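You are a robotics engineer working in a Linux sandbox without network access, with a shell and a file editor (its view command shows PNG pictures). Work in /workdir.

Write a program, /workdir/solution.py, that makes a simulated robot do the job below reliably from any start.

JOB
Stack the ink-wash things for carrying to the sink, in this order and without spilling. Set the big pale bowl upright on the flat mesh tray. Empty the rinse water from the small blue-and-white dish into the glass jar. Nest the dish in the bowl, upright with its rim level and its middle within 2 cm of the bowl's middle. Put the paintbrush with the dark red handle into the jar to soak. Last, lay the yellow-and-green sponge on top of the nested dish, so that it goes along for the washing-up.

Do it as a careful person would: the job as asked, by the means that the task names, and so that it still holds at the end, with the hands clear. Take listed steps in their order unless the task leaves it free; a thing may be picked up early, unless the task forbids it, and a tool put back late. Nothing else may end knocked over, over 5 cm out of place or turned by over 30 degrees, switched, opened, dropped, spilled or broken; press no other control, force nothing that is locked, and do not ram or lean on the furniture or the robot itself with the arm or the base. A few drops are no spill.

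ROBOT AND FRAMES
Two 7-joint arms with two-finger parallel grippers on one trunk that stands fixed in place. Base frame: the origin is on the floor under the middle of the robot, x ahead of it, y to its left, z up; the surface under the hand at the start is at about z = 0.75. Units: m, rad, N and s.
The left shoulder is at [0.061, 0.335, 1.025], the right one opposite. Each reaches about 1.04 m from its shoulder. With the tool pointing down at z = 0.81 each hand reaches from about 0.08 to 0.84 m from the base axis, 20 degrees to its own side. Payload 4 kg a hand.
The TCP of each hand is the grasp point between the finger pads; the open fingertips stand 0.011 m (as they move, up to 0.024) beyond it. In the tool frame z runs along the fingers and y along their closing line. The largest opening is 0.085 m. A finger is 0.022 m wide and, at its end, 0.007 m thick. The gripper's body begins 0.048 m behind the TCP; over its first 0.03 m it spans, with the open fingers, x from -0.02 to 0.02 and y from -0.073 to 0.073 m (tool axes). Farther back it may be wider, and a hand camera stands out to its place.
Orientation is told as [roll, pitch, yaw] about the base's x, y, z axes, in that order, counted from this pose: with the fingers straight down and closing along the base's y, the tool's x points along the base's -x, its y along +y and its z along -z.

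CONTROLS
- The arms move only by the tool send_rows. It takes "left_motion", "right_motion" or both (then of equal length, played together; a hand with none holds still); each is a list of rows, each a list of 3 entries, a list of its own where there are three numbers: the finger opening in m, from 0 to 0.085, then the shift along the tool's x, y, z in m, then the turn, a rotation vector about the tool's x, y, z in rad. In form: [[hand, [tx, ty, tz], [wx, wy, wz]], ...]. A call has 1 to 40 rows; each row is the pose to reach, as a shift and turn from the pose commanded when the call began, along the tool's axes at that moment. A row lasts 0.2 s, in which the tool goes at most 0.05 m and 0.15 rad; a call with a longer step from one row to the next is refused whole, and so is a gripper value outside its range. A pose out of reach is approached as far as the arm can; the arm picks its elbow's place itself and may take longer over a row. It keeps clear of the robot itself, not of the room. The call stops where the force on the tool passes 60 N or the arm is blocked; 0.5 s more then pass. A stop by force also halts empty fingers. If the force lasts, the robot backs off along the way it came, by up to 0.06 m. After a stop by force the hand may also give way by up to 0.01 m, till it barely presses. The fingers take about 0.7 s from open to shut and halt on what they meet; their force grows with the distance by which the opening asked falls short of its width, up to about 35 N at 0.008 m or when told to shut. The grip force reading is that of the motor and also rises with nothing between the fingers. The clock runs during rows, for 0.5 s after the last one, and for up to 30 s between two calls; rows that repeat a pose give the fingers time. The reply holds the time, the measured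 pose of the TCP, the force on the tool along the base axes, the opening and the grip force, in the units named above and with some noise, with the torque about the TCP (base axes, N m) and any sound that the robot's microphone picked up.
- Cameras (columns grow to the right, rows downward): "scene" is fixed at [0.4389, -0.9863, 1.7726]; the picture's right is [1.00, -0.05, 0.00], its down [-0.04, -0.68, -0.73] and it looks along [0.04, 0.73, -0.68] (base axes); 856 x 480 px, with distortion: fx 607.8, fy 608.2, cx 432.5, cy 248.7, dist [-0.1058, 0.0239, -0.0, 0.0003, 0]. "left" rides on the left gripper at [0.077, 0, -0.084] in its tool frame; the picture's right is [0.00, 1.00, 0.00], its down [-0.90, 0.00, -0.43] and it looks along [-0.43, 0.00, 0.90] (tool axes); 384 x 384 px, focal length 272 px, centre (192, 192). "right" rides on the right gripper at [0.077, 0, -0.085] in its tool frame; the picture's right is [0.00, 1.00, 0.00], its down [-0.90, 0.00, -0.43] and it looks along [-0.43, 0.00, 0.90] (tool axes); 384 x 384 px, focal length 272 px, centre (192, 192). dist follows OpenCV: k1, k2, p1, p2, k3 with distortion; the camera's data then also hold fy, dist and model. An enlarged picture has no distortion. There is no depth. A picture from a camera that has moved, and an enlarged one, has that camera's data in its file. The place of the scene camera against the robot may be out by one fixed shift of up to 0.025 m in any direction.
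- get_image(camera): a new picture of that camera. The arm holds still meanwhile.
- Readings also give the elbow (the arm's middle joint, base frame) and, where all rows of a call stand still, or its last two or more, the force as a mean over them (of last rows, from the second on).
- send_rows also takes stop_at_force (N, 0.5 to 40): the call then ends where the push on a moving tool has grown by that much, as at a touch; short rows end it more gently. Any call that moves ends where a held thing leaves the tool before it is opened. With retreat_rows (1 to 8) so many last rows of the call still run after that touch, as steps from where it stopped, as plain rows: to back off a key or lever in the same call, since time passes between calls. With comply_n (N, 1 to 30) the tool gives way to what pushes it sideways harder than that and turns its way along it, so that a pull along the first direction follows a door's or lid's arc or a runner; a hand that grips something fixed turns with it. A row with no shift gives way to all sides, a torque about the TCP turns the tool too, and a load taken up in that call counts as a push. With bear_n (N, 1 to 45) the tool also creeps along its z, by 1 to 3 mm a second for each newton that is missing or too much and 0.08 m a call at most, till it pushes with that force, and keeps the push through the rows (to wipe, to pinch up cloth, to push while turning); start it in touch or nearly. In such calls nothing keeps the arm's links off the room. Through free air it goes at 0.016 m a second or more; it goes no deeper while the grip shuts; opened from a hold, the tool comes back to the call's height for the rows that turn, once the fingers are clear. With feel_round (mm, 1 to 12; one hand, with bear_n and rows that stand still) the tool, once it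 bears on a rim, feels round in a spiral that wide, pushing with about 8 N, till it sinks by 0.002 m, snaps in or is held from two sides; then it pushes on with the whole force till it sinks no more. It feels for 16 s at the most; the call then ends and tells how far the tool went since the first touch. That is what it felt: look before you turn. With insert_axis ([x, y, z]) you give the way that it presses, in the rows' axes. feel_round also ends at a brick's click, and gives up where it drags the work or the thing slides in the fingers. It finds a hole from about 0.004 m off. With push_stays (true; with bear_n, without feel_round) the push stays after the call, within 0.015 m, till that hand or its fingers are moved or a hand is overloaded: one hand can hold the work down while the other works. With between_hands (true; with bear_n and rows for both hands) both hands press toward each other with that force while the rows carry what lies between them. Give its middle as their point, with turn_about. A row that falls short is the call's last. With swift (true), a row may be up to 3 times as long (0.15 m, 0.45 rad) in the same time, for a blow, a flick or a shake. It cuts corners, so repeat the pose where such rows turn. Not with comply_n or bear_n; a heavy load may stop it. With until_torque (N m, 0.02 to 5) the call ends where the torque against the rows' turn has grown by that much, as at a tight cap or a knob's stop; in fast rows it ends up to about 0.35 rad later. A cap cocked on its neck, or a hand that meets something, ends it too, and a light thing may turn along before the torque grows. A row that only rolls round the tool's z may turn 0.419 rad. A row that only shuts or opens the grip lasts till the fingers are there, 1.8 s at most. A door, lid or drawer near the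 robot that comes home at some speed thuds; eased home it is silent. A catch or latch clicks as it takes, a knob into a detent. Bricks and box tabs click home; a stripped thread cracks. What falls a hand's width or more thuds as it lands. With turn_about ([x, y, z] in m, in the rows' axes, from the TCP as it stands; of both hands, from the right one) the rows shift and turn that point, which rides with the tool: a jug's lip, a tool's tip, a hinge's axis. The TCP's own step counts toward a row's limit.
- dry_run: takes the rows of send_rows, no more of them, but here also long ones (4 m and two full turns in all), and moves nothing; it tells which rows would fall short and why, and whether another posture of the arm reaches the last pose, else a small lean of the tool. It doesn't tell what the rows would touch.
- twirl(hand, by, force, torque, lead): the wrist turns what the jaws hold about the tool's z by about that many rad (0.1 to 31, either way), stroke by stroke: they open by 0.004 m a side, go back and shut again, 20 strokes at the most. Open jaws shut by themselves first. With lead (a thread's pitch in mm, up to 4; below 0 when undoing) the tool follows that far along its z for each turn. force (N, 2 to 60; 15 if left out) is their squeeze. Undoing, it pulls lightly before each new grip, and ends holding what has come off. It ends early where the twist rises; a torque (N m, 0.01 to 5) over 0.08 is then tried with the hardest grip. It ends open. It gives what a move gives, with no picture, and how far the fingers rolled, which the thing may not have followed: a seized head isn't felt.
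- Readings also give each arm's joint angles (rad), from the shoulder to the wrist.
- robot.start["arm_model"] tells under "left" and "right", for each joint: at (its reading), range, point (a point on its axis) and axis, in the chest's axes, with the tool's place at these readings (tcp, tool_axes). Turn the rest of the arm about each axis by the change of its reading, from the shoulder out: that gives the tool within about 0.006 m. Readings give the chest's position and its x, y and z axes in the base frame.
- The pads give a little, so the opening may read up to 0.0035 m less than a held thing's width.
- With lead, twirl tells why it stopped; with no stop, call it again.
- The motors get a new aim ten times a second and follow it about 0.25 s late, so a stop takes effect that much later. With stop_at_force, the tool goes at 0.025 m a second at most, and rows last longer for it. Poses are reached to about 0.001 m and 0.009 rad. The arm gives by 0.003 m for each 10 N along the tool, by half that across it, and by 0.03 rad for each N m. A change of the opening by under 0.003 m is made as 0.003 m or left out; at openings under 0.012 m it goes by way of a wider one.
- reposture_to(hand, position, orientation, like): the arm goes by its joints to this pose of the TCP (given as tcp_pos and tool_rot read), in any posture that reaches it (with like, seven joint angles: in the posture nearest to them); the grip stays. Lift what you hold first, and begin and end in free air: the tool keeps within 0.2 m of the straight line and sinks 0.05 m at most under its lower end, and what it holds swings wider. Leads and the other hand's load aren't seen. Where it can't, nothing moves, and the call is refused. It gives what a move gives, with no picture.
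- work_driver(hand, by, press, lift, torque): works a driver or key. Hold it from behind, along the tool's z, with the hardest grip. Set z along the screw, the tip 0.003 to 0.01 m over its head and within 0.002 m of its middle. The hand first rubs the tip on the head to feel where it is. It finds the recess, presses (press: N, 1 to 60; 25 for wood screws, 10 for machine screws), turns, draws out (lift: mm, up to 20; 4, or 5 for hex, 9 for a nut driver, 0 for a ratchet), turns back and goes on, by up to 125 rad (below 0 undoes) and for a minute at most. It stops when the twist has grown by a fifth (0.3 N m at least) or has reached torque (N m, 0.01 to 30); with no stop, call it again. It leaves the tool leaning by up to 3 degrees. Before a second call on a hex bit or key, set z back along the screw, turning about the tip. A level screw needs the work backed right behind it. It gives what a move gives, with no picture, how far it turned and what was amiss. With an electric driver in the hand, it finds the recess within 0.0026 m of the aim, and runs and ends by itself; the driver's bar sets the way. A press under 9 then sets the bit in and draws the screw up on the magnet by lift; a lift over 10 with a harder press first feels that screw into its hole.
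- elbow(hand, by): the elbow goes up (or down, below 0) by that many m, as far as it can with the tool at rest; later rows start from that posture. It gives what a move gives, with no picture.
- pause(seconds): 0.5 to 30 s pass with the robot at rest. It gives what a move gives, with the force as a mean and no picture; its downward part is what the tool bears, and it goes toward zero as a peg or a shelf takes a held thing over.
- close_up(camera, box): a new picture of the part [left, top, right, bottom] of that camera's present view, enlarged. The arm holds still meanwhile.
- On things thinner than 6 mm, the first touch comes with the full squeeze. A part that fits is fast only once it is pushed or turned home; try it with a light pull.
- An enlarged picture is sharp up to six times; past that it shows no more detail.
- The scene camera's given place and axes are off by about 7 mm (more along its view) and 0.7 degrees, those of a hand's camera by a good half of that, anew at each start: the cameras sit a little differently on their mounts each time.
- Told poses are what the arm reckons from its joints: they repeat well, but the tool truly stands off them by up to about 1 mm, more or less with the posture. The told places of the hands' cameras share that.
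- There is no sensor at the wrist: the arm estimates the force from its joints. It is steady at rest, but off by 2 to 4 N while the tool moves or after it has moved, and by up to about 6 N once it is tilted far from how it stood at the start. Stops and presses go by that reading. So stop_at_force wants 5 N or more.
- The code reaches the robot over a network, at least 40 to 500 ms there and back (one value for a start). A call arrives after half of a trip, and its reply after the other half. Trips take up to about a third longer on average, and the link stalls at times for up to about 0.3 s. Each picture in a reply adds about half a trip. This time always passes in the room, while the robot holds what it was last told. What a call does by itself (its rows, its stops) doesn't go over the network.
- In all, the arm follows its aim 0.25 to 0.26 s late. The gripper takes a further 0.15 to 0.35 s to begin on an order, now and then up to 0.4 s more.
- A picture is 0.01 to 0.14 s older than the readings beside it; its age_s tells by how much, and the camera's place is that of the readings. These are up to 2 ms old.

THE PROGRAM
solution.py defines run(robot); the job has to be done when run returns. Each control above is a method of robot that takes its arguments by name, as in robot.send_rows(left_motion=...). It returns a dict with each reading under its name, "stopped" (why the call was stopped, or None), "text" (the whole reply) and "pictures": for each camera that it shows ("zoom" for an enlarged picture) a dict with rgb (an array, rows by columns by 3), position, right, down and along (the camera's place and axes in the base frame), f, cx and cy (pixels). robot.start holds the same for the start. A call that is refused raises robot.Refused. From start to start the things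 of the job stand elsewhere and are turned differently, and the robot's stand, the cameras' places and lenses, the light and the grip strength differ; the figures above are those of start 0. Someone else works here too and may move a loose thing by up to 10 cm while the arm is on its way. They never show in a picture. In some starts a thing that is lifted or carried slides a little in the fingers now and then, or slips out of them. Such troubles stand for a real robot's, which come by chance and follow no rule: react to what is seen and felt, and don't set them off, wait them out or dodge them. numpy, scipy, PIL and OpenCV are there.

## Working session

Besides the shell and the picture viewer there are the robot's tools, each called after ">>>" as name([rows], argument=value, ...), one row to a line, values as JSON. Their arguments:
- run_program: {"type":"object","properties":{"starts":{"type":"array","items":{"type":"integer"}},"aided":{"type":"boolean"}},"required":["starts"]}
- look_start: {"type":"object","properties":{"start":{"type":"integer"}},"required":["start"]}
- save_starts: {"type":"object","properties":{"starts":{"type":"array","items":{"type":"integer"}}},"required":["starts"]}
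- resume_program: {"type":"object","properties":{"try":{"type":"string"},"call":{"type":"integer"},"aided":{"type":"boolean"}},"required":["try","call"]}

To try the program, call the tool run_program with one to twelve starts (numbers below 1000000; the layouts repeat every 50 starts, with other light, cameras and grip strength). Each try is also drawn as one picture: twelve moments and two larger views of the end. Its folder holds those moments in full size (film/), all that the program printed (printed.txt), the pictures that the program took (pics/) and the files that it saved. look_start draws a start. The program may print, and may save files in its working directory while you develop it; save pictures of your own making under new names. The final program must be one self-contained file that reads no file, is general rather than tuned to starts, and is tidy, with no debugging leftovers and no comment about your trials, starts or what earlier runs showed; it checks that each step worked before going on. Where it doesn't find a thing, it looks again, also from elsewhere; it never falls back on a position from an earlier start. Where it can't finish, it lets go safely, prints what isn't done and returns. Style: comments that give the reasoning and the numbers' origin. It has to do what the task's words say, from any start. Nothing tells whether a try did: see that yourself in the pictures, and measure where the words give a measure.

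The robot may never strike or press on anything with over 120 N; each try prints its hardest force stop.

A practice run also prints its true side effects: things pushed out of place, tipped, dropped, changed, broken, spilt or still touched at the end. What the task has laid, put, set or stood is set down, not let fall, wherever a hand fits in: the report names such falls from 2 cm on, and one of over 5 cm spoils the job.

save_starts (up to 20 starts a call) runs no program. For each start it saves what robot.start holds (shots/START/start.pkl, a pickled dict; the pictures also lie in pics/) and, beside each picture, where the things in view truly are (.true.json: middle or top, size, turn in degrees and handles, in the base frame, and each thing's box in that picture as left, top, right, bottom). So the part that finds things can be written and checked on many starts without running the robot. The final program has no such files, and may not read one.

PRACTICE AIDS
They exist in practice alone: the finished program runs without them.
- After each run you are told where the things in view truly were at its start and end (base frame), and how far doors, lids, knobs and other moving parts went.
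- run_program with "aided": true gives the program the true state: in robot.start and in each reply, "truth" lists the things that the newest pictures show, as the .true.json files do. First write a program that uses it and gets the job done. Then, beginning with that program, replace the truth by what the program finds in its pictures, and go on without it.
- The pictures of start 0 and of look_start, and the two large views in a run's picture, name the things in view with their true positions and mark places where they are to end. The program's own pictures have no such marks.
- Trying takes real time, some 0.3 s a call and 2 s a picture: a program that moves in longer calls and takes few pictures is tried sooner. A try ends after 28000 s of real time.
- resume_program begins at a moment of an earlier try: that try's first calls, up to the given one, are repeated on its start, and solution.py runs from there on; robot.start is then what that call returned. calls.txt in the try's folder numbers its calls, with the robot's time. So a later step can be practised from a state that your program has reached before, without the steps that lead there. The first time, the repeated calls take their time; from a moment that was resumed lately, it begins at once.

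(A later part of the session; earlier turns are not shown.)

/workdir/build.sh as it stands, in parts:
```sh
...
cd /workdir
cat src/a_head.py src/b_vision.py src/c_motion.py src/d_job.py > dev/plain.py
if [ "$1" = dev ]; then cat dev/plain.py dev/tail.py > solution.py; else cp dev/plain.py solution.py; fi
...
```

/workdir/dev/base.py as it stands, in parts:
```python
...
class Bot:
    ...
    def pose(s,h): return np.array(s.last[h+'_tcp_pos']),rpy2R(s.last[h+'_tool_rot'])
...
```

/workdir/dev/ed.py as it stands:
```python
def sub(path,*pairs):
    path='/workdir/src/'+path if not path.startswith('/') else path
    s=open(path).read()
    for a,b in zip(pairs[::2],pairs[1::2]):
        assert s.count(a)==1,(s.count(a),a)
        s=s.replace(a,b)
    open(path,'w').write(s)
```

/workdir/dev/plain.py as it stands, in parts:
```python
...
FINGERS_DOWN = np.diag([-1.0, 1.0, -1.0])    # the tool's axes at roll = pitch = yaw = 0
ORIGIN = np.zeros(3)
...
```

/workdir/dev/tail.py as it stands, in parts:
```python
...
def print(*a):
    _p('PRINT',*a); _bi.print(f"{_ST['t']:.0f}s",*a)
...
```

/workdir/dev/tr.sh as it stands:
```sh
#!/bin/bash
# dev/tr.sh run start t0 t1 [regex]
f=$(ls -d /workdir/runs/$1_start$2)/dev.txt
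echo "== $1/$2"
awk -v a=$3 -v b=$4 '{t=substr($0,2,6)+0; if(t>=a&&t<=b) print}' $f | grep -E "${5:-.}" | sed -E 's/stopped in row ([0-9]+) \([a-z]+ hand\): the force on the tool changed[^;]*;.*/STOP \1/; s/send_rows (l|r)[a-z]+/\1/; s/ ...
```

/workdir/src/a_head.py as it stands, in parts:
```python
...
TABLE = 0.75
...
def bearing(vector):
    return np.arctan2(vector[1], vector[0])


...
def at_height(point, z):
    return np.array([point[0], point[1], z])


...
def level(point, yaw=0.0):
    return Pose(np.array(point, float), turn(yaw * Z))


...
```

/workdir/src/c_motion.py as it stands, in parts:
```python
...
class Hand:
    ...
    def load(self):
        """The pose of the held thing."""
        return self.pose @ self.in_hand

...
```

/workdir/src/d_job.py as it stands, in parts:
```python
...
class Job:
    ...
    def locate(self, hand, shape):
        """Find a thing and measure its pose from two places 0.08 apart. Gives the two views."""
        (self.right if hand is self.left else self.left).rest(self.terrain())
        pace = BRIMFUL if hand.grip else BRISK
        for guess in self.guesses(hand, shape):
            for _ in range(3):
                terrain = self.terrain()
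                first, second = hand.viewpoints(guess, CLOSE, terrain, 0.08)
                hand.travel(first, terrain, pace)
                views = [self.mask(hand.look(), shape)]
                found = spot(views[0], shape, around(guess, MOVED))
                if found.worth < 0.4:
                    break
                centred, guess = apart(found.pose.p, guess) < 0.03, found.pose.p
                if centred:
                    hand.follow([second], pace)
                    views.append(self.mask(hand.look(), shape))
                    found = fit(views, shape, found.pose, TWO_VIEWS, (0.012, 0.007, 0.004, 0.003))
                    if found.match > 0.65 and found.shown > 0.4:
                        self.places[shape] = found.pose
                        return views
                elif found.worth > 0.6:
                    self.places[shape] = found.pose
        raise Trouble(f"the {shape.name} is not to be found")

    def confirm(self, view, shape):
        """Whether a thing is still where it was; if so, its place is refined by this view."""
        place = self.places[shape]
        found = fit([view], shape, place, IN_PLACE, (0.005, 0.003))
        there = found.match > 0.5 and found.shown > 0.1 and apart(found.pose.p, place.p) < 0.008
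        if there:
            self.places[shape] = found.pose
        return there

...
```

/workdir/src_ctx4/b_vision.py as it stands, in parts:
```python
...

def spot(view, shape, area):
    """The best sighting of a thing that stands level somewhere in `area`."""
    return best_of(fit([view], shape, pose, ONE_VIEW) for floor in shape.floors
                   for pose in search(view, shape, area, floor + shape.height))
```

>>> run_program(starts=[102,104,107,109,116,114], aided=true)

```text
start 102: the program ran to its end; ended at 495 s after 203 calls; force stops 0; side effects: none; picture: runs/027_start102/film.png
truly, at the start (base frame, m): water bowl middle [0.302, 0.047, 0.775], turned 25.0 degrees; mesh tray middle [0.281, 0.392, 0.758], turned -62.0 degrees; ink dish middle [0.28, -0.145, 0.763], turned 57.0 degrees; water jar middle [0.338, -0.383, 0.797], turned -102.0 degrees; water bowl top [0.302, 0.047, 0.754], turned 25.0 degrees; wash brush middle [0.773, -0.355, 0.754], turned 119.0 degrees; sponge middle [0.459, -0.335, 0.766]
truly, at the end (base frame, m): water bowl middle [0.282, 0.39, 0.792], turned 105.0 degrees; mesh tray middle [0.281, 0.392, 0.758], turned -62.0 degrees; ink dish middle [0.283, 0.39, 0.784], turned 57.0 degrees; water jar middle [0.338, -0.383, 0.797], turned -102.0 degrees; wash brush middle [0.34, -0.403, 0.836], turned 92.0 degrees; sponge middle [0.277, 0.383, 0.813]; rubber stamp middle [0.69, -0.61, 0.839], turned -84.0 degrees; flower page middle [0.632, 0.273, 0.764], turned to -0.0 degrees (shut 0.0, open 184.0); sketchbook middle [0.626, 0.272, 0.761], turned -124.0 degrees; sketchbook cover middle [0.63, 0.269, 0.751], turned to -0.0 degrees (shut 0.0, open 90.0); pink ink brush pen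 middle [0.704, 0.253, 0.769], turned 24.0 degrees; wash card middle [0.565, -0.17, 0.751], turned -88.0 degrees; ink pad middle [0.714, -0.75, 0.807], turned -90.0 degrees
truly, parts that move: flower page turns from 0 (shut) to 184 (open) degrees: -0 at the start, -0 to -0 on the way, -0 at the end; sketchbook cover turns from 0 (shut) to 90 (open) degrees: -0 at the start, -0 to -0 on the way, -0 at the end
495s All done.

start 104: the program ran to its end; ended at 518 s after 215 calls; force stops 0; side effects: none; picture: runs/027_start104/film.png
truly, at the start (base frame, m): water bowl middle [0.355, 0.032, 0.775], turned 101.0 degrees; mesh tray middle [0.299, 0.281, 0.758], turned 31.0 degrees; ink dish middle [0.298, -0.348, 0.763], turned -14.0 degrees; water jar middle [0.575, -0.252, 0.797], turned -53.0 degrees; water bowl top [0.355, 0.032, 0.754], turned 101.0 degrees; wash brush middle [0.484, -0.279, 0.754], turned -102.0 degrees; sponge middle [0.813, -0.263, 0.766]; rubber stamp middle [0.69, -0.56, 0.839], turned -84.0 degrees; list card middle [0.555, 0.035, 0.751], turned -95.0 degrees
truly, at the end (base frame, m): water bowl middle [0.302, 0.283, 0.792], turned 97.0 degrees; mesh tray middle [0.299, 0.281, 0.758], turned 31.0 degrees; ink dish middle [0.3, 0.28, 0.784], turned -13.0 degrees; water jar middle [0.575, -0.252, 0.797], turned -53.0 degrees; water bowl top [0.302, 0.283, 0.771], turned 97.0 degrees; wash brush middle [0.581, -0.233, 0.836], turned -106.0 degrees; sponge middle [0.301, 0.284, 0.813]; flower page middle [0.632, 0.323, 0.764], turned to -0.0 degrees (shut 0.0, open 184.0); sketchbook middle [0.626, 0.322, 0.761], turned -124.0 degrees; sketchbook cover middle [0.63, 0.319, 0.751], turned to -0.0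 degrees (shut 0.0, open 90.0); case of medium leads middle [0.662, 0.621, 0.753], turned -54.0 degrees; highlighter button middle [0.698, 0.573, 0.757], slid to -0.0 (shut 0.0, open 0.012); eraser middle [0.57, 0.715, 0.756], turned -18.0 degrees; pink ink brush pen middle [0.704, 0.303, 0.769], turned 24.0 degrees; mechanical pencil middle [0.737, 0.591, 0.754], turned -97.0 degrees; highlighter middle [0.763, 0.549, 0.756], turned -107.0 degrees
truly, parts that move: flower page turns from 0 (shut) to 184 (open) degrees: -0 at the start, -0 to -0 on the way, -0 at the end; sketchbook cover turns from 0 (shut) to 90 (open) degrees: -0 at the start, -0 to -0 on the way, -0 at the end; highlighter button slides from 0 (shut) to 12 (open) mm: -0 at the start, -0 to -0 on the way, -0 at the end; fern page turns from 0 (shut) to 184 (open) degrees: -0 at the start, -0 to -0 on the way, -0 at the end
341s Trouble: the brush is not in the right hand
518s All done.

start 107: the program ran to its end; ended at 388 s after 177 calls; force stops 0; side effects: none; picture: runs/027_start107/film.png
truly, at the start (base frame, m): water bowl middle [0.472, 0.124, 0.775], turned -80.0 degrees; mesh tray middle [0.505, 0.441, 0.758], turned -175.0 degrees; ink dish middle [0.464, -0.177, 0.763], turned 150.0 degrees; water jar middle [0.54, -0.335, 0.797], turned 63.0 degrees; water bowl top [0.472, 0.124, 0.754], turned -80.0 degrees; wash brush middle [0.899, -0.145, 0.754], turned -89.0 degrees; sponge middle [0.746, -0.323, 0.766]
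truly, at the end (base frame, m): water bowl middle [0.506, 0.439, 0.792], turned -19.0 degrees; mesh tray middle [0.505, 0.441, 0.758], turned -175.0 degrees; ink dish middle [0.507, 0.439, 0.784], turned -135.0 degrees; water jar middle [0.54, -0.335, 0.797], turned 63.0 degrees; water bowl top [0.506, 0.439, 0.771], turned -19.0 degrees; wash brush middle [0.9, -0.146, 0.754], turned -93.0 degrees; sponge middle [0.746, -0.323, 0.766]; rubber stamp middle [0.79, -0.56, 0.839], turned -84.0 degrees; flower page middle [0.732, 0.323, 0.764], turned to -0.0 degrees (shut 0.0, open 184.0); sketchbook middle [0.726, 0.322, 0.761], turned -124.0 degrees; sketchbook cover middle [0.73, 0.319, 0.751], turned to -0.0 degrees (shut 0.0, open 90.0)
truly, parts that move: flower page turns from 0 (shut) to 184 (open) degrees: -0 at the start, -0 to -0 on the way, -0 at the end; sketchbook cover turns from 0 (shut) to 90 (open) degrees: -0 at the start, -0 to -0 on the way, -0 at the end
259s Trouble: the right hand cannot get there
294s Trouble: the right hand cannot get there
328s Trouble: the right hand cannot get there
364s Trouble: the right hand cannot get there
380s Trouble: the right hand cannot get there
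388s Not done: put the brush into the jar; lay the sponge on the dish

start 109: the program ran to its end; ended at 457 s after 193 calls; force stops 0; side effects: none; picture: runs/027_start109/film.png
truly, at the start (base frame, m): water bowl middle [0.306, 0.039, 0.775], turned -93.0 degrees; mesh tray middle [0.362, 0.21, 0.758], turned -157.0 degrees; ink dish middle [0.424, -0.163, 0.763], turned 131.0 degrees; water jar middle [0.339, -0.331, 0.797], turned -117.0 degrees; water bowl top [0.306, 0.039, 0.754], turned -93.0 degrees; wash brush middle [0.611, -0.341, 0.754], turned 168.0 degrees; sponge middle [0.817, -0.361, 0.766]; list card middle [0.555, -0.015, 0.751], turned -95.0 degrees
truly, at the end (base frame, m): water bowl middle [0.367, 0.207, 0.792], turned 47.0 degrees; mesh tray middle [0.362, 0.21, 0.758], turned -157.0 degrees; ink dish middle [0.368, 0.206, 0.784], turned -169.0 degrees; water jar middle [0.339, -0.331, 0.797], turned -117.0 degrees; wash brush middle [0.335, -0.351, 0.836], turned 77.0 degrees; sponge middle [0.368, 0.207, 0.813]; rubber stamp middle [0.69, -0.61, 0.839], turned -84.0 degrees; eraser middle [0.57, 0.665, 0.756], turned -18.0 degrees; case of medium leads middle [0.662, 0.571, 0.753], turned -54.0 degrees; flower page middle [0.632, 0.273, 0.764], turned to -0.0 degrees (shut 0.0, open 184.0); sketchbook middle [0.626, 0.272, 0.761], turned -124.0 degrees; sketchbook cover middle [0.63, 0.269, 0.751], turned to -0.0 degrees (shut 0.0, open 90.0); mechanical pencil middle [0.737, 0.541, 0.754], turned -97.0 degrees; soft drawing pencil middle [0.595, 0.724, 0.753], turned -95.0 degrees; highlighter middle [0.763, 0.499, 0.756], turned -107.0 degrees; medium drawing pencil middle [0.596, 0.757,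 0.753], turned -92.0 degrees
truly, parts that move: flower page turns from 0 (shut) to 184 (open) degrees: -0 at the start, -0 to -0 on the way, -0 at the end; sketchbook cover turns from 0 (shut) to 90 (open) degrees: -0 at the start, -0 to -0 on the way, -0 at the end
457s All done.

start 116: the program ran to its end; ended at 577 s after 226 calls; force stops 0; side effects: none; picture: runs/027_start116/film.png
truly, at the start (base frame, m): water bowl middle [0.376, 0.068, 0.775], turned 145.0 degrees; mesh tray middle [0.321, 0.521, 0.758], turned 5.0 degrees; ink dish middle [0.473, -0.135, 0.763], turned 99.0 degrees; water jar middle [0.437, -0.317, 0.797], turned 123.0 degrees; water bowl top [0.376, 0.068, 0.754], turned 145.0 degrees; wash brush middle [0.722, -0.251, 0.754], turned -156.0 degrees; sponge middle [0.561, -0.286, 0.766]; list card middle [0.555, 0.035, 0.751], turned -95.0 degrees
truly, at the end (base frame, m): water bowl middle [0.32, 0.52, 0.792], turned -122.0 degrees; mesh tray middle [0.321, 0.521, 0.758], turned 5.0 degrees; ink dish middle [0.32, 0.521, 0.784], turned 152.0 degrees; water jar middle [0.437, -0.317, 0.797], turned 123.0 degrees; wash brush middle [0.45, -0.299, 0.839], turned -120.0 degrees; sponge middle [0.32, 0.52, 0.813]; rubber stamp middle [0.69, -0.56, 0.839], turned -84.0 degrees; flower page middle [0.632, 0.323, 0.764], turned to -0.0 degrees (shut 0.0, open 184.0); sketchbook middle [0.626, 0.322, 0.761], turned -124.0 degrees; case of medium leads middle [0.662, 0.621, 0.753], turned -54.0 degrees; eraser middle [0.57, 0.715, 0.756], turned -18.0 degrees; pink ink brush pen middle [0.704, 0.303, 0.769], turned 24.0 degrees; mechanical pencil middle [0.737, 0.591, 0.754], turned -97.0 degrees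; ink pad middle [0.714, -0.7, 0.807], turned -90.0 degrees; highlighter middle [0.763, 0.549, 0.756], turned -107.0 degrees; pen cap middle [0.765, 0.376, 0.755], turned -171.0 degrees
truly, parts that move: flower page turns from 0 (shut) to 184 (open) degrees: -0 at the start, -0 to -0 on the way, -0 at the end; sketchbook cover turns from 0 (shut) to 90 (open) degrees: -0 at the start, -0 to -0 on the way, -0 at the end; ink pad lid turns from 0 (shut) to 150 (open) degrees: 150 at the start, 150 to 150 on the way, 150 at the end; fern page turns from 0 (shut) to 184 (open) degrees: -0 at the start, -0 to -0 on the way, -0 at the end
84s Trouble: the bowl is no longer where it was
393s Trouble: the brush is not in the right hand
577s All done.

start 114: the program ran to its end; ended at 542 s after 204 calls; force stops 0; side effects: none; picture: runs/027_start114/film.png
truly, at the start (base frame, m): water bowl middle [0.342, -0.018, 0.775], turned 172.0 degrees; mesh tray middle [0.305, 0.351, 0.758], turned -87.0 degrees; ink dish middle [0.317, -0.189, 0.763], turned 129.0 degrees; water jar middle [0.47, -0.192, 0.797], turned 164.0 degrees; water bowl top [0.342, -0.018, 0.754], turned 172.0 degrees; wash brush middle [0.595, -0.313, 0.754], turned -166.0 degrees; sponge middle [0.835, -0.361, 0.766]; list card middle [0.605, -0.015, 0.751], turned -95.0 degrees
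truly, at the end (base frame, m): water bowl middle [0.305, 0.35, 0.792], turned 158.0 degrees; mesh tray middle [0.305, 0.351, 0.758], turned -87.0 degrees; ink dish middle [0.302, 0.347, 0.784], turned -171.0 degrees; water jar middle [0.47, -0.192, 0.797], turned 164.0 degrees; wash brush middle [0.477, -0.173, 0.836], turned -107.0 degrees; sponge middle [0.298, 0.349, 0.813]; rubber stamp middle [0.74, -0.61, 0.839], turned -84.0 degrees; flower page middle [0.682, 0.273, 0.764], turned to -0.0 degrees (shut 0.0, open 184.0); sketchbook middle [0.675, 0.272, 0.761], turned -124.0 degrees; sketchbook cover middle [0.68, 0.269, 0.751], turned to -0.0 degrees (shut 0.0, open 90.0); wash card middle [0.615, -0.17, 0.751], turned -88.0 degrees
truly, parts that move: flower page turns from 0 (shut) to 184 (open) degrees: -0 at the start, -0 to -0 on the way, -0 at the end; sketchbook cover turns from 0 (shut) to 90 (open) degrees: -0 at the start, -0 to -0 on the way, -0 at the end
339s Trouble: the fingers missed the brush
542s All done.
```

```bash
cd /workdir; W=200 dev/tr.sh 027 107 235 330 | grep -v "best"; W=200 dev/tr.sh 027 104 270 345 "send_rows.*op 0.0[0-3]|PRINT|confirm|chose|> set"; W=200 dev/tr.sh 027 116 330 395 "send_rows.*op 0.0[0-3]|PRINT|confirm|chose|> set"; W=200 dev/tr.sh 027 114 300 360 "PRINT|confirm|fit brush|> set"
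```

```text
== 027/107
[237.1 c 99] r 16 [0.809 -0.137 0.875] J [0.23 0.96 0.02 1. -0.15 0.73 0.4] op 0.0847 F [1.0, -1.1, 2.0]
[239.6 c101] r 5 [0.85 -0.209 0.88] J [0.09 1.03 -0.02 0.82 -0.16 0.84 0.52] op 0.0847 F [-0.9, -0.5, -1.2]
[239.6 c102] #36 fit brush m0.98 s1.00 [0.899 -0.142 0.758] tilt 9.8 err [-0.1 3. 3.7] tt 0
[243.3 c103] r 13 [0.919 -0.199 0.825] J [0.18 1.21 0.13 0.66 -0.17 0.68 0.08] op 0.0 F [1.9, -0.8, -0.6]
[247.5 c104] r 18 [0.918 -0.199 0.784] J [0.18 1.26 0.12 0.69 -0.17 0.6 0.08] op 0.0 F [-0.3, -1.3, 2.0]
[252.7 c105] r 23 [0.863 -0.207 0.783] J [0.2 1.1 0.11 1.06 -0.22 0.39 0.15] op 0.0 F [2.7, -0.5, 1.0]
[254.5 c106] r 6 [0.874 -0.206 0.834] J [0.2 1.06 0.13 0.98 -0.21 0.51 0.13] op 0.0 F [-0.6, -0.7, -0.4]
[254.5 c106] > locate right brush
[254.5 c106] chose 8 of 144 cost 0.60 strain [0. 0.] crowd [0.0, 0.0] J [0.15 0.98 0. 0.95 -0.07 0.74 0.15]
[256.4 c107] r 6 [0.814 -0.123 0.877] J [0.33 0.96 0.15 0.98 -0.16 0.72 0.08] op 0.0851 F [2.1, 0.3, 0.0]
[258.8 c109] r 5 [0.835 -0.201 0.877] J [0.18 0.97 0.09 0.95 -0.18 0.74 0.22] op 0.0851 F [1.0, -0.1, 0.1]
[258.8 c110] #38 fit brush m0.98 s1.00 [0.899 -0.142 0.756] tilt 2.7 err [0.7 3. 2.2] tt 10
[258.8 c110] PRINT Trouble: the right hand cannot get there
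[258.8 c110] > recover 
[260.5 c111] r 3 [0.835 -0.201 0.877] J [0.18 0.97 0.09 0.95 -0.18 0.74 0.22] op 0.0851 F [1.1, -0.1, 0.0]
[262.3 c112] r 6 [0.809 -0.208 0.931] J [0.18 0.85 0.09 1.03 -0.17 0.79 0.22] op 0.0851 F [1.4, 0.0, -3.9]
[262.3 c112] > soak_brush
[262.3 c112] > inspect_jar
[262.3 c112] > locate right jar
[262.3 c112] chose 6 of 144 cost 0.00 strain [0.098 0.059] crowd [0.0, 0.0] J [-0.22 0.23 0. 1.87 -0.18 0.8 0.59]
[265.8 c113] r 14 [0.48 -0.31 0.978] J [0.05 0.16 0.07 1.96 -0.12 0.75 0.35] op 0.0851 F [0.5, -0.2, -0.8]
[267.7 c115] r 5 [0.502 -0.387 0.978] J [-0.13 0.23 0.11 1.87 -0.22 0.81 0.63] op 0.0851 F [1.6, 0.7, -0.2]
[267.7 c116] #40 fit jar m0.97 s1.00 [0.541 -0.334 0.845] tilt 0.9 err [1.3 0.5 1.] tt 0
[267.7 c116] > take right brush brush
[267.7 c116] > locate right brush
[267.7 c116] chose 14 of 144 cost 0.60 strain [0. 0.] crowd [0.0, 0.0] J [0.1 1.03 0. 0.82 -0.18 0.84 0.52]
[272.6 c117] r 16 [0.811 -0.14 0.873] J [0.24 0.96 0.06 1. -0.2 0.73 0.44] op 0.0851 F [-0.2, -1.1, -0.8]
[274.9 c119] r 5 [0.849 -0.209 0.878] J [0.11 1.03 0.03 0.82 -0.21 0.84 0.53] op 0.0851 F [-0.1, 1.4, -0.7]
[274.9 c120] #42 fit brush m0.98 s1.00 [0.899 -0.142 0.758] tilt 9.2 err [0.6 2.6 3.8] tt 10
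[278.4 c121] r 13 [0.918 -0.199 0.824] J [0.19 1.2 0.16 0.69 -0.22 0.66 0.1] op 0.0 F [1.3, 1.3, 0.7]
[282.4 c122] r 17 [0.918 -0.2 0.785] J [0.2 1.25 0.16 0.69 -0.22 0.61 0.1] op 0.0 F [0.8, -0.2, 0.8]
[287.7 c123] r 23 [0.864 -0.208 0.785] J [0.2 1.1 0.11 1.05 -0.22 0.39 0.15] op 0.0 F [1.2, -1.3, 1.1]
[289.4 c124] r 6 [0.874 -0.206 0.835] J [0.22 1.06 0.17 0.98 -0.26 0.52 0.16] op 0.0 F [1.3, -1.9, -2.1]
[289.4 c124] > locate right brush
[289.4 c124] chose 8 of 144 cost 0.60 strain [0. 0.] crowd [0.0, 0.0] J [0.15 0.97 0. 0.95 -0.07 0.74 0.15]
[291.4 c125] r 6 [0.814 -0.125 0.876] J [0.35 0.97 0.19 0.97 -0.21 0.74 0.1] op 0.0851 F [0.6, -2.2, 0.9]
[293.5 c127] r 5 [0.835 -0.2 0.879] J [0.2 0.97 0.13 0.95 -0.22 0.75 0.24] op 0.0851 F [0.0, -0.7, 0.5]
[293.5 c128] #44 fit brush m0.98 s1.00 [0.898 -0.142 0.758] tilt 7.1 err [0.3 3.1 3.8] tt 10
[293.5 c128] PRINT Trouble: the right hand cannot get there
[293.5 c128] > recover 
[295.3 c129] r 3 [0.835 -0.2 0.879] J [0.2 0.97 0.13 0.95 -0.22 0.75 0.24] op 0.0851 F [-0.1, -0.7, 0.5]
[297.1 c130] r 6 [0.808 -0.208 0.932] J [0.2 0.85 0.13 1.03 -0.21 0.79 0.24] op 0.0851 F [1.2, 0.7, -0.8]
[297.1 c130] > soak_brush
[297.1 c130] > inspect_jar
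[297.1 c130] > locate right jar
[297.1 c130] chose 6 of 144 cost 0.00 strain [0.097 0.058] crowd [0.0, 0.0] J [-0.22 0.23 0. 1.87 -0.18 0.79 0.59]
[300.5 c131] r 14 [0.48 -0.309 0.976] J [0.08 0.16 0.11 1.96 -0.15 0.74 0.38] op 0.0851 F [1.8, -0.9, 0.6]
[302.4 c133] r 5 [0.502 -0.388 0.977] J [-0.1 0.23 0.15 1.87 -0.23 0.81 0.64] op 0.0851 F [-1.6, 0.4, 0.1]
[302.4 c134] #46 fit jar m0.96 s1.00 [0.541 -0.334 0.845] tilt 1.1 err [1.4 0.6 1.1] tt 0
[302.4 c134] > take right brush brush
[302.4 c134] > locate right brush
[302.4 c134] chose 14 of 144 cost 0.60 strain [0. 0.] crowd [0.0, 0.0] J [0.1 1.03 0. 0.82 -0.18 0.84 0.52]
[307.4 c135] r 16 [0.809 -0.139 0.874] J [0.25 0.96 0.08 1. -0.22 0.74 0.45] op 0.0851 F [-0.3, -2.0, 1.9]
[309.7 c137] r 5 [0.85 -0.209 0.881] J [0.11 1.03 0.04 0.82 -0.24 0.85 0.55] op 0.0851 F [-0.7, 0.5, 0.5]
[309.7 c138] #48 fit brush m0.98 s1.00 [0.899 -0.143 0.757] tilt 4.7 err [0.6 2.5 2.5] tt 10
[313.3 c139] r 13 [0.918 -0.2 0.822] J [0.21 1.21 0.22 0.67 -0.29 0.68 0.14] op 0.0 F [-0.6, -0.5, 1.8]
[317.3 c140] r 17 [0.917 -0.199 0.782] J [0.21 1.26 0.21 0.7 -0.3 0.6 0.14] op 0.0 F [0.3, -0.2, 1.7]
[322.5 c141] r 23 [0.863 -0.207 0.783] J [0.22 1.11 0.15 1.06 -0.3 0.39 0.2] op 0.0 F [1.5, -1.5, 1.1]
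[324.3 c142] r 6 [0.873 -0.206 0.833] J [0.23 1.06 0.18 0.99 -0.28 0.51 0.16] op 0.0 F [0.3, -0.1, -0.7]
[324.3 c142] > locate right brush
[324.3 c142] chose 8 of 144 cost 0.60 strain [0. 0.] crowd [0.0, 0.0] J [0.15 0.98 0. 0.95 -0.07 0.74 0.16]
[326.1 c143] r 6 [0.814 -0.125 0.876] J [0.35 0.97 0.2 0.98 -0.23 0.74 0.12] op 0.0851 F [1.0, -1.8, -0.4]
[328.5 c145] r 5 [0.835 -0.201 0.876] J [0.2 0.98 0.14 0.95 -0.24 0.75 0.25] op 0.0851 F [0.7, 0.3, 1.0]
[328.5 c146] #50 fit brush m0.96 s1.00 [0.899 -0.142 0.758] tilt 8.4 err [0.1 2.5 4.3] tt 12
[328.5 c146] PRINT Trouble: the right hand cannot get there
[328.5 c146] > recover 
== 027/104
[275.0 c109] chose 470 of 533 cost 1.89 strain [0. 0.037] crowd [0.2, 0.2] J [-0.14 0.69 0. 1.95 -0.47 0.58 1.91]
[277.6 c110] r 6 [0.477 -0.325 0.825] J [-0.29 0.59 -0.16 1.92 -0.26 0.68 1.72] op 0.0299 F [-0.8, -1.3, 0.8]
[277.6 c111] #37 confirm brush m1.00 s0.90 [0.484 -0.278 0.754] tilt 0.0 err [0. 1.4 0.] tt 0
[282.5 c112] r 19 [0.477 -0.313 0.783] J [-0.27 0.68 -0.18 1.95 -0.26 0.56 1.73] op 0.0299 F [-1.0, -0.3, 1.4]
[284.2 c113] r 3 [0.478 -0.313 0.783] J [-0.26 0.68 -0.17 1.94 -0.26 0.57 1.72] op 0.0141 F [-1.0, -0.5, 0.9]
[286.1 c114] r 6 [0.478 -0.313 0.776] J [-0.28 0.7 -0.19 1.95 -0.27 0.54 1.74] op 0.0141 F [-1.0, -1.1, 7.2]
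[287.8 c115] r 3 [0.481 -0.313 0.776] J [-0.28 0.7 -0.19 1.95 -0.27 0.53 1.74] op 0.0079 F [1.7, -1.3, 5.2]
[289.7 c116] r 6 [0.478 -0.313 0.806] J [-0.28 0.63 -0.18 1.93 -0.26 0.62 1.71] op 0.0079 F [-0.9, -0.8, -0.4]
[289.7 c117] > set_aside right 
[289.7 c117] chose 0 of 169 cost 0.00 strain [0. 0.001] crowd [0.0, 0.0] J [0.64 0.75 0. 1.78 -0.41 0.68 1.91]
[295.6 c118] r 24 [0.378 0.006 0.807] J [0.42 0.72 -0.33 1.76 -0.06 0.71 1.6] op 0.0079 F [-0.4, -1.4, 0.1]
[295.6 c119] > set_down right 
[297.3 c120] r 3 [0.379 0.006 0.807] J [0.42 0.72 -0.33 1.76 -0.06 0.71 1.6] op 0.0079 F [0.2, -0.9, 0.1]
[300.8 c121] r 25 [0.378 0.005 0.776] J [0.42 0.78 -0.33 1.78 -0.05 0.64 1.61] op 0.0079 F [-1.0, -2.5, 2.4] STOP 14
[302.7 c122] r 3 [0.378 0.005 0.776] J [0.42 0.78 -0.33 1.78 -0.05 0.64 1.61] op 0.0297 F [-0.5, -1.9, 1.1]
[304.6 c123] r 6 [0.389 -0.006 0.834] J [0.38 0.68 -0.35 1.73 -0.05 0.79 1.61] op 0.0297 F [-0.6, -0.4, 0.3]
[304.6 c123] chose 48 of 144 cost 0.00 strain [0. 0.] crowd [0.0, 0.0] J [0.58 0.58 0. 1.68 -0.36 0.9 1.74]
[308.8 c127] chose 19 of 117 cost 0.00 strain [0.103 0.12] crowd [0.0, 0.0] J [1.12 0.81 0. 1.62 0.3 0.84 -2.25]
[314.8 c128] r 23 [0.367 0.041 0.851] J [1.19 0.52 0.36 1.96 -0.25 0.44 -0.08] op 0.0297 F [-0.5, 1.5, 0.7]
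[320.1 c129] r 23 [0.32 0.078 0.824] J [1.63 0.87 0.85 1.59 -0.44 1.02 -1.62] op 0.0297 F [-0.8, 1.2, -1.0]
[321.9 c131] #42 confirm brush m0.98 s0.91 [0.358 0.031 0.754] tilt 0.0 err [-0.3 -0.2 0.] tt 12
[326.8 c132] r 19 [0.329 0.067 0.782] J [1.37 0.82 0.41 1.63 -0.09 0.83 -1.92] op 0.0297 F [-1.1, 0.8, -1.2]
[328.4 c133] r 3 [0.329 0.067 0.782] J [1.37 0.82 0.41 1.63 -0.09 0.83 -1.92] op 0.0136 F [-1.2, 0.8, -1.2]
[330.4 c134] r 6 [0.33 0.067 0.776] J [1.35 0.83 0.4 1.64 -0.1 0.81 -1.9] op 0.0136 F [-1.3, -0.8, 5.7]
[336.4 c135] r 3 [0.33 0.068 0.776] J [1.35 0.83 0.4 1.64 -0.09 0.81 -1.9] op 0.0079 F [-0.8, 0.4, 4.4]
[338.6 c136] r 7 [0.33 0.067 0.804] J [1.36 0.78 0.41 1.62 -0.08 0.88 -1.9] op 0.0079 F [-1.8, -0.1, -0.6]
[338.6 c137] chose 17 of 24 cost 0.00 strain [0.001 0. 0. 0.] crowd [0.0, 0.0, 0.0, 0.0] J [-0.29 0.74 0. 1.73 -1.09 1.07 -0.79]
[340.9 c138] PRINT Trouble: the brush is not in the right hand
[342.6 c139] r 3 [0.368 0.027 0.814] J [1.23 0.74 0.42 1.67 -0.13 0.85 -1.86] op 0.0299 F [-1.0, 1.4, -0.5]
[344.5 c140] r 6 [0.362 0.036 0.873] J [1.27 0.65 0.44 1.6 -0.1 1. -1.88] op 0.0299 F [-1.1, 0.9, -0.8]
[344.5 c140] chose 114 of 144 cost 0.00 strain [0. 0.] crowd [0.0, 0.0] J [0.43 0.5 0. 1.5 0.3 1.21 -1.85]
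== 027/116
[333.4 c126] r 3 [0.721 -0.251 0.776] J [0.27 1.05 0.39 1.06 -0.44 1. 0.56] op 0.0081 F [-1.9, 0.0, 5.4]
[335.6 c127] r 7 [0.72 -0.252 0.805] J [0.27 1.02 0.4 1.04 -0.43 1.06 0.55] op 0.0081 F [0.2, 0.0, -1.2]
[335.6 c128] > set_aside right 
[335.6 c128] chose 0 of 169 cost 0.00 strain [0. 0.] crowd [0.0, 0.0] J [0.85 0.88 0. 1.41 -0.14 0.83 1.49]
[340.9 c129] r 20 [0.566 -0.067 0.808] J [0.51 0.82 0.14 1.44 -0.25 0.84 1.08] op 0.0081 F [-0.5, -0.8, -0.7]
[345.3 c130] r 18 [0.411 0.116 0.805] J [0.8 0.84 -0.08 1.39 -0.04 0.89 1.41] op 0.0081 F [-1.2, 0.0, -0.4]
[345.3 c131] > set_down right 
[347.1 c132] r 3 [0.41 0.116 0.805] J [0.79 0.84 -0.09 1.39 -0.04 0.9 1.43] op 0.0081 F [-0.8, 0.2, -0.2]
[350.8 c133] r 25 [0.411 0.116 0.776] J [0.79 0.89 -0.1 1.41 -0.04 0.83 1.43] op 0.0081 F [-1.3, -0.4, -0.7] STOP 14
[352.8 c134] r 3 [0.411 0.116 0.776] J [0.79 0.89 -0.1 1.41 -0.04 0.83 1.43] op 0.0304 F [-1.3, -0.4, -0.7]
[354.9 c135] r 6 [0.415 0.111 0.836] J [0.77 0.8 -0.11 1.37 -0.03 0.96 1.42] op 0.0304 F [-0.9, -1.1, -1.1]
[354.9 c135] chose 42 of 144 cost 0.00 strain [0. 0.] crowd [0.0, 0.0] J [0.65 0.71 0. 1.45 -0.33 0.9 1.38]
[360.4 c139] chose 19 of 117 cost 0.00 strain [0.047 0.053] crowd [0.0, 0.0] J [1.1 0.98 0. 1.21 0.26 1.07 -2.13]
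[366.3 c140] r 21 [0.419 0.12 0.85] J [1.28 0.72 0.52 1.61 -0.37 0.67 -0.17] op 0.0295 F [-0.7, 0.4, -1.4]
[372.8 c142] r 21 [0.373 0.162 0.823] J [1.48 1.03 0.81 1.18 -0.46 1.22 -1.67] op 0.0295 F [-0.7, -0.4, -0.7]
[374.7 c144] #48 confirm brush m0.97 s0.93 [0.407 0.118 0.754] tilt 0.0 err [-2.5 1.6 0.] tt 10
[379.8 c145] r 19 [0.38 0.153 0.782] J [1.27 0.99 0.34 1.22 -0.06 1.06 -1.92] op 0.0295 F [-0.7, -0.6, -0.5]
[381.8 c146] r 3 [0.38 0.153 0.782] J [1.27 0.99 0.34 1.22 -0.06 1.06 -1.92] op 0.0136 F [-0.7, -0.6, -0.5]
[383.8 c147] r 6 [0.38 0.153 0.777] J [1.26 1. 0.34 1.21 -0.06 1.06 -1.92] op 0.0136 F [0.2, -1.8, 6.1]
[386.0 c148] r 3 [0.38 0.154 0.777] J [1.27 1. 0.34 1.21 -0.06 1.06 -1.92] op 0.0081 F [-1.0, -2.2, 6.4]
[388.2 c149] r 7 [0.379 0.153 0.804] J [1.27 0.96 0.34 1.2 -0.06 1.11 -1.92] op 0.0081 F [-0.3, -0.3, -1.2]
[388.2 c150] chose 16 of 24 cost 0.00 strain [0.057 0.051 0.02 0.016] crowd [0.0, 0.0, 0.0, 0.0] J [-0.59 0.54 0. 2.25 -1.24 0.96 -0.43]
[392.9 c151] PRINT Trouble: the brush is not in the right hand
[394.9 c152] r 3 [0.419 -0.073 0.854] J [0.95 0.59 0.44 1.78 -0.24 0.87 -1.93] op 0.0301 F [-0.8, -1.2, -0.9]
== 027/114
[309.2 c115] #37 fit brush m0.97 s1.00 [0.597 -0.313 0.754] tilt 1.2 err [2.1 0.4 -0.2] tt 0
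[328.1 c120] #38 confirm brush m0.99 s0.83 [0.595 -0.314 0.754] tilt 0.0 err [0.4 -0.7 0.] tt 0
[339.2 c124] PRINT Trouble: the fingers missed the brush
```

```bash
cd /workdir; python - <<'EOF'
import pickle, numpy as np, cv2, glob, re
from scipy.spatial.transform import Rotation
tiles=[]
for d in sorted(glob.glob('runs/02[567]_start*')):
    L=pickle.load(open(d+'/log.pkl','rb'))
    for i,e in enumerate(L):
        t=e['truth'].get('wash brush')
        if e['cam']=='right' and 0.005<e.get('opening',1)<0.0095 and t and t['at']>=i-1:
            p,R=e['tool']; c=R.T@(np.array(t['centre'])-p)
            if p[2]<0.82:
                print(d[5:],e['tag'],'op',e['opening'],'tcp z',round(p[2],4),'centre in tool',np.round(c*1000,1),'tilt',t.get('tilt'),'pitch',round(np.arcsin(R[2,0]),2),'roll',round(np.arcsin(R[2,1]),2), 'axis depth', round(1000*(c[2]+ (0-c[0])*(-R[2,0]/R[2,2])),1))
EOF
```

```text
025_start0 38 t267 op 0.0081 tcp z 0.8074 centre in tool [37.2  0.4 42.7] tilt 11 pitch 0.24 roll -0.0 axis depth 33.4
025_start1 38 t259 op 0.0079 tcp z 0.8064 centre in tool [39.6 -0.5 22.3] tilt 3 pitch -0.0 roll -0.0 axis depth 22.4
025_start16 40 t271 op 0.008 tcp z 0.8059 centre in tool [ 0.8 -0.3 20.1] tilt 3 pitch 0.1 roll -0.0 axis depth 20.0
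025_start16 41 t278 op 0.008 tcp z 0.8031 centre in tool [ 0.7  0.7 19.3] tilt 3 pitch 0.1 roll -0.0 axis depth 19.2
025_start16 45 t320 op 0.008 tcp z 0.8048 centre in tool [42.1 -0.6 20.7] tilt 8 pitch -0.0 roll 0.04 axis depth 20.8
025_start16 52 t361 op 0.008 tcp z 0.8052 centre in tool [41.6 -0.8 20.1] tilt 12 pitch -0.0 roll 0.04 axis depth 20.2
025_start17 38 t299 op 0.008 tcp z 0.8058 centre in tool [38.9  0.8 32.4] tilt 2 pitch 0.25 roll 0.0 axis depth 22.5
025_start18 38 t269 op 0.008 tcp z 0.8051 centre in tool [42.4  0.6 20.2] tilt 5 pitch 0.0 roll 0.04 axis depth 20.1
025_start19 38 t252 op 0.008 tcp z 0.8081 centre in tool [38.3 -1.6 44.3] tilt 9 pitch 0.45 roll -0.08 axis depth 25.9
025_start4 52 t340 op 0.0081 tcp z 0.808 centre in tool [41.1  0.2 22. ] tilt 3 pitch -0.0 roll -0.08 axis depth 22.1
025_start6 38 t299 op 0.008 tcp z 0.8065 centre in tool [42.6  0.3 34.1] tilt 1 pitch 0.25 roll 0.0 axis depth 23.2
025_start7 58 t350 op 0.008 tcp z 0.8088 centre in tool [19.4  0.  41.5] tilt 14 pitch 0.54 roll 0.16 axis depth 29.5
025_start7 59 t363 op 0.008 tcp z 0.8078 centre in tool [17.5  0.9 42.8] tilt 14 pitch 0.54 roll 0.16 axis depth 32.0
025_start7 63 t404 op 0.008 tcp z 0.8072 centre in tool [40.7 -1.1 34.4] tilt 4 pitch 0.25 roll -0.0 axis depth 24.0
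026_start50 38 t287 op 0.008 tcp z 0.8055 centre in tool [39.1 -1.3 33.1] tilt 2 pitch 0.25 roll 0.0 axis depth 23.2
026_start53 42 t322 op 0.008 tcp z 0.8022 centre in tool [43.3 -0.1 20.2] tilt 0 pitch -0.0 roll -0.0 axis depth 20.2
026_start54 48 t322 op 0.0081 tcp z 0.8053 centre in tool [42.1 -1.3 33.9] tilt 11 pitch 0.25 roll -0.09 axis depth 23.3
026_start55 42 t290 op 0.0079 tcp z 0.8056 centre in tool [37.4  1.8 44.7] tilt 15 pitch 0.46 roll 0.04 axis depth 26.3
026_start57 40 t269 op 0.008 tcp z 0.8059 centre in tool [21.7 -0.7 40.1] tilt 2 pitch 0.55 roll 0.08 axis depth 26.8
026_start57 41 t282 op 0.008 tcp z 0.8079 centre in tool [21.4  0.1 40.3] tilt 2 pitch 0.55 roll 0.08 axis depth 27.0
026_start57 45 t324 op 0.008 tcp z 0.8054 centre in tool [40.1 -0.7 33.1] tilt 5 pitch 0.24 roll -0.0 axis depth 23.1
026_start58 44 t316 op 0.0081 tcp z 0.8051 centre in tool [38.7  0.2 32.5] tilt 13 pitch 0.24 roll 0.04 axis depth 22.8
026_start59 42 t318 op 0.0081 tcp z 0.8035 centre in tool [41.8 -0.  20.7] tilt 8 pitch 0.0 roll -0.08 axis depth 20.6
026_start60 38 t270 op 0.0081 tcp z 0.8051 centre in tool [40.3 -0.3 33.2] tilt 3 pitch 0.25 roll 0.01 axis depth 22.8
026_start62 44 t270 op 0.008 tcp z 0.8037 centre in tool [41.2 -0.3 20.7] tilt 10 pitch 0.0 roll 0.08 axis depth 20.7
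026_start64 39 t301 op 0.008 tcp z 0.8036 centre in tool [41.3 -0.9 20.6] tilt 9 pitch 0.0 roll 0.08 axis depth 20.6
026_start66 40 t280 op 0.0081 tcp z 0.804 centre in tool [-2.  -1.1 20.9] tilt 1 pitch 0.1 roll -0.0 axis depth 21.1
026_start66 41 t289 op 0.0081 tcp z 0.805 centre in tool [-1.5 -0.4 20.9] tilt 1 pitch 0.1 roll -0.0 axis depth 21.1
026_start66 45 t330 op 0.0081 tcp z 0.8048 centre in tool [38.3  1.7 33.5] tilt 0 pitch 0.25 roll -0.0 axis depth 23.6
027_start102 38 t295 op 0.0082 tcp z 0.8053 centre in tool [-2.  -0.5 24.4] tilt 2 pitch 0.4 roll -0.0 axis depth 25.3
027_start102 39 t305 op 0.0082 tcp z 0.8074 centre in tool [-2.1  0.1 23.5] tilt 2 pitch 0.4 roll -0.01 axis depth 24.4
027_start102 43 t348 op 0.0082 tcp z 0.8061 centre in tool [40.  -0.3 32.9] tilt 4 pitch 0.25 roll -0.04 axis depth 22.8
027_start104 38 t290 op 0.0079 tcp z 0.8062 centre in tool [26.3  0.6 29.8] tilt 11 pitch 0.25 roll -0.04 axis depth 22.9
027_start104 39 t296 op 0.0079 tcp z 0.8068 centre in tool [26.3  0.3 29.4] tilt 12 pitch 0.26 roll -0.03 axis depth 22.5
027_start104 43 t339 op 0.0079 tcp z 0.8044 centre in tool [38.6  0.1 31.8] tilt 15 pitch 0.25 roll 0.0 axis depth 22.1
027_start104 50 t378 op 0.0079 tcp z 0.8051 centre in tool [38.5  0.2 32.7] tilt 10 pitch 0.25 roll 0.05 axis depth 22.8
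027_start109 41 t300 op 0.008 tcp z 0.8037 centre in tool [40.3 -0.5 20.9] tilt 10 pitch 0.0 roll -0.07 axis depth 20.8
027_start114 46 t391 op 0.008 tcp z 0.8054 centre in tool [37.8  0.9 33. ] tilt 4 pitch 0.25 roll 0.04 axis depth 23.2
027_start116 44 t336 op 0.0081 tcp z 0.8042 centre in tool [-0.6  0.8 22.3] tilt 1 pitch 0.1 roll 0.0 axis depth 22.4
027_start116 45 t345 op 0.0081 tcp z 0.8054 centre in tool [-1.9 -0.6 23.4] tilt 1 pitch 0.1 roll 0.0 axis depth 23.5
027_start116 49 t388 op 0.0081 tcp z 0.8046 centre in tool [42.6 -0.5 34.1] tilt 4 pitch 0.25 roll 0.0 axis depth 23.3
027_start116 56 t432 op 0.0081 tcp z 0.8032 centre in tool [44.8 -1.2 19.1] tilt 90 pitch -0.0 roll 0.04 axis depth 19.2
```

```bash
cd /workdir; sed -n 134,141p runs/027_start104/calls.txt | cut -c1-150; cat > dev/exp_slip.py <<'EOF'

def run(robot):
    def rows(r, step, n):
        rep = robot.send_rows(right_motion=[[0.0, (np.array(step) * (i + 1) / n).tolist(), [0, 0, 0]] for i in range(n)])
        t = [t for t in robot.get_image(camera='right')['truth'] if t['name'] == 'wash brush' and 'centre' in t]
        print(r, rep['t'], rep['right_tcp_pos'], rep['right_opening'], rep['stopped'], t and t[0]['centre'])
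    R = Rotation.from_euler("xyz", robot.start["right_tool_rot"]).as_matrix() @ FINGERS_DOWN
    rows('still', ORIGIN, 40)
    rows('up', R.T @ (0.02 * Z), 10)
    for k in range(5):
        rows('side', R.T @ (0.04 * X), 10)
EOF
cat dev/plain.py dev/exp_slip.py > solution.py
```

```text
134 330.4 s send_rows
135 336.4 s send_rows
136 338.6 s send_rows
137 338.8 s get_image
138 340.9 s send_rows
139 342.6 s send_rows
140 344.5 s send_rows
141 348.1 s send_rows
```

>>> resume_program(try="027_start104", call=136, aided=true)

```text
start 104: the program ran to its end; ended at 365 s after 14 calls; force stops 0; side effects: none; picture: runs/028_start104/film.png
truly, at the start (base frame, m): water bowl middle [0.355, 0.032, 0.775], turned 101.0 degrees; mesh tray middle [0.299, 0.281, 0.758], turned 31.0 degrees; ink dish middle [0.298, -0.348, 0.763], turned -14.0 degrees; water jar middle [0.575, -0.252, 0.797], turned -53.0 degrees; water bowl top [0.355, 0.032, 0.754], turned 101.0 degrees; wash brush middle [0.484, -0.279, 0.754], turned -102.0 degrees; sponge middle [0.813, -0.263, 0.766]; rubber stamp middle [0.69, -0.56, 0.839], turned -84.0 degrees; list card middle [0.555, 0.035, 0.751], turned -95.0 degrees
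truly, at the end (base frame, m): water bowl middle [0.302, 0.283, 0.792], turned 97.0 degrees; mesh tray middle [0.299, 0.281, 0.758], turned 31.0 degrees; ink dish middle [0.3, 0.28, 0.784], turned -13.0 degrees; water jar middle [0.575, -0.252, 0.797], turned -53.0 degrees; water bowl top [0.302, 0.283, 0.771], turned 97.0 degrees; wash brush middle [0.353, 0.035, 0.754], turned -50.0 degrees; sponge middle [0.813, -0.263, 0.766]; list card middle [0.555, 0.035, 0.751], turned -95.0 degrees; swatch card middle [0.675, 0.055, 0.751], turned -86.0 degrees; wash card middle [0.565, -0.12, 0.751], turned -88.0 degrees; mixing tile middle [0.678, -0.115, 0.753], turned -93.0 degrees; ruler middle [0.758, -0.04, 0.751], turned -91.0 degrees; pen cap middle [0.728, 0.238, 0.757], turned 24.0 degrees; sketchbook cover middle [0.63, 0.319, 0.751], turned to -0.0 degrees (shut 0.0, open 90.0); flower page middle [0.632, 0.323, 0.764], turned to -0.0 degrees (shut 0.0, open 184.0); sketchbook middle [0.626, 0.322, 0.761], turned -124.0 degrees
truly, parts that move: flower page turns from 0 (shut) to 184 (open) degrees: -0 at the start, -0 to -0 on the way, -0 at the end; sketchbook cover turns from 0 (shut) to 90 (open) degrees: -0 at the start, -0 to -0 on the way, -0 at the end; highlighter button slides from 0 (shut) to 12 (open) mm: -0 at the start, -0 to -0 on the way, -0 at the end; ink pad lid turns from 0 (shut) to 150 (open) degrees: 150 at the start, 150 to 150 on the way, 150 at the end
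still 347.3 [0.3297, 0.0669, 0.8044] 0.0079 None [0.358, 0.031, 0.783]
up 349.4 [0.3299, 0.0672, 0.8172] 0.0 stopped in row 7 (right hand): the held thing left the tool; the commanded pose is now the measured one [0.353, 0.035, 0.754]
side 352.5 [0.3701, 0.0674, 0.8172] 0.0 None [0.353, 0.035, 0.754]
side 355.5 [0.4104, 0.067, 0.8179] 0.0 None [0.353, 0.035, 0.754]
side 358.5 [0.4503, 0.0671, 0.8172] 0.0 None [0.353, 0.035, 0.754]
side 361.5 [0.4904, 0.0669, 0.8168] 0.0 None [0.353, 0.035, 0.754]
side 364.5 [0.5306, 0.067, 0.8176] 0.0 None [0.353, 0.035, 0.754]
```

```bash
cd /workdir; W=200 dev/tr.sh 027 114 305 392 "send_rows.*op 0.0[0-3]|PRINT|confirm|fit brush|chose.* of 533|elbow|repost"; cat > dev/p5d.py <<'EOF'
from ed import sub
sub('d_job.py',
'''        place = self.places[shape]
        if place.p[2] < TABLE + shape.height + 0.008:      # the table is a better gauge than sight
            place = level(at_height(place.p, TABLE + shape.height), bearing(place.R[:, 0]))
''', '''        place = self.places[shape]
''',
'''                    if found.match > 0.65 and found.shown > 0.4:
                        self.places[shape] = found.pose
''', '''                    if found.match > 0.65 and found.shown > 0.4:
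                        self.places[shape] = settled(shape, found.pose)
''')
sub('b_vision.py',
'''def spot(view, shape, area):''', '''def settled(shape, pose):
    """The pose, put flat on the table if it is nearly so: the table is a better gauge than sight."""
    z = TABLE + shape.height
    return level(at_height(pose.p, z), bearing(pose.R[:, 0])) if pose.p[2] < z + 0.008 else pose


def spot(view, shape, area):''')
EOF
cd dev && python p5d.py && cd .. && ./build.sh dev
```

```text
== 027/114
[309.2 c115] #37 fit brush m0.97 s1.00 [0.597 -0.313 0.754] tilt 1.2 err [2.1 0.4 -0.2] tt 0
[309.2 c115] chose 4 of 533 cost 0.32 strain [0.898 0.887] crowd [0.0, 0.0] J [0. 0.92 0. 1.32 -0.1 0.92 -2.84]
[315.5 c116] r 22 [0.629 -0.349 0.867] J [0.16 0.67 0.27 1.55 -0.2 0.76 0.08] op 0.0304 F [0.1, 0.6, 1.1]
[321.3 c117] r 24 [0.634 -0.327 0.843] J [0.38 0.93 0.7 1.23 -0.49 1.23 -1.34] op 0.0304 F [-0.5, -0.4, 1.1]
[323.3 c118] elbow right 0 [0.634 -0.327 0.843] J [0.16 0.86 0.23 1.21 -0.1 1.15 -1.59] op 0.0304 F [-0.2, 0.3, 0.0] right hand out of reach, approached as far as the arm can: row 1
[328.1 c119] r 20 [0.637 -0.308 0.824] J [0.23 0.89 0.46 1.29 -0.48 1.1 -2.58] op 0.0304 F [-0.2, 0.6, 0.7]
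[328.1 c120] #38 confirm brush m0.99 s0.83 [0.595 -0.314 0.754] tilt 0.0 err [0.4 -0.7 0.] tt 0
[333.4 c121] r 19 [0.634 -0.306 0.781] J [0.22 0.94 0.44 1.34 -0.52 1.01 -2.55] op 0.0304 F [-1.7, -0.1, 1.8]
[335.3 c122] r 3 [0.634 -0.306 0.781] J [0.22 0.93 0.44 1.34 -0.52 1. -2.55] op 0.0144 F [0.1, 0.5, 0.8]
[337.3 c123] r 6 [0.634 -0.306 0.775] J [0.23 0.95 0.44 1.34 -0.52 0.99 -2.56] op 0.0144 F [-3.3, -0.2, 6.4]
[339.2 c124] PRINT Trouble: the fingers missed the brush
[341.2 c125] r 3 [0.635 -0.305 0.773] J [0.23 0.95 0.44 1.34 -0.52 0.99 -2.55] op 0.0308 F [-0.6, 0.5, 5.1]
[343.3 c126] r 6 [0.636 -0.31 0.832] J [0.23 0.87 0.47 1.3 -0.48 1.11 -2.58] op 0.03 F [-0.6, 0.4, 1.8]
[367.0 c139] #44 fit brush m0.95 s1.00 [0.523 -0.362 0.754] tilt 1.2 err [2.5 -2.4 -0.2] tt 10
[367.0 c139] chose 18 of 533 cost 0.03 strain [0.931 0.936] crowd [0.0, 0.0] J [-0.02 0.94 0. 1.31 0.04 1.14 -2.87]
[372.1 c140] r 15 [0.521 -0.346 0.854] J [0.37 0.69 0.42 1.61 -0.03 1.01 -1.96] op 0.0304 F [0.3, -0.2, 0.1]
[376.2 c141] r 16 [0.58 -0.35 0.825] J [0.23 0.93 0.52 1.24 -0.36 1.32 -2.58] op 0.0304 F [-1.6, 1.4, 1.3]
[377.6 c142] elbow right 0 [0.58 -0.35 0.826] J [0.18 0.91 0.41 1.24 -0.27 1.3 -2.64] op 0.0304 F [0.3, 0.2, 0.6] right hand out of reach, approached as far as the arm can: row 1
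[377.6 c143] #45 confirm brush m0.98 s0.88 [0.521 -0.361 0.754] tilt 0.0 err [0.2 -0.9 0.] tt 10
[382.9 c144] r 20 [0.565 -0.35 0.782] J [0.19 0.95 0.4 1.33 -0.29 1.18 -2.62] op 0.0304 F [0.2, 1.1, 0.2]
[384.8 c145] r 3 [0.566 -0.35 0.782] J [0.19 0.95 0.4 1.33 -0.29 1.18 -2.62] op 0.0144 F [0.1, 1.2, 0.0]
[386.8 c146] r 6 [0.565 -0.35 0.776] J [0.19 0.95 0.4 1.34 -0.3 1.16 -2.62] op 0.0144 F [-2.5, -0.2, 8.2]
[388.7 c147] r 3 [0.566 -0.351 0.777] J [0.18 0.96 0.4 1.33 -0.3 1.17 -2.62] op 0.008 F [0.0, -1.2, 7.1]
[390.8 c148] r 6 [0.565 -0.349 0.805] J [0.18 0.92 0.4 1.31 -0.28 1.23 -2.63] op 0.008 F [-0.2, 0.5, 0.9]
1477 solution.py
```

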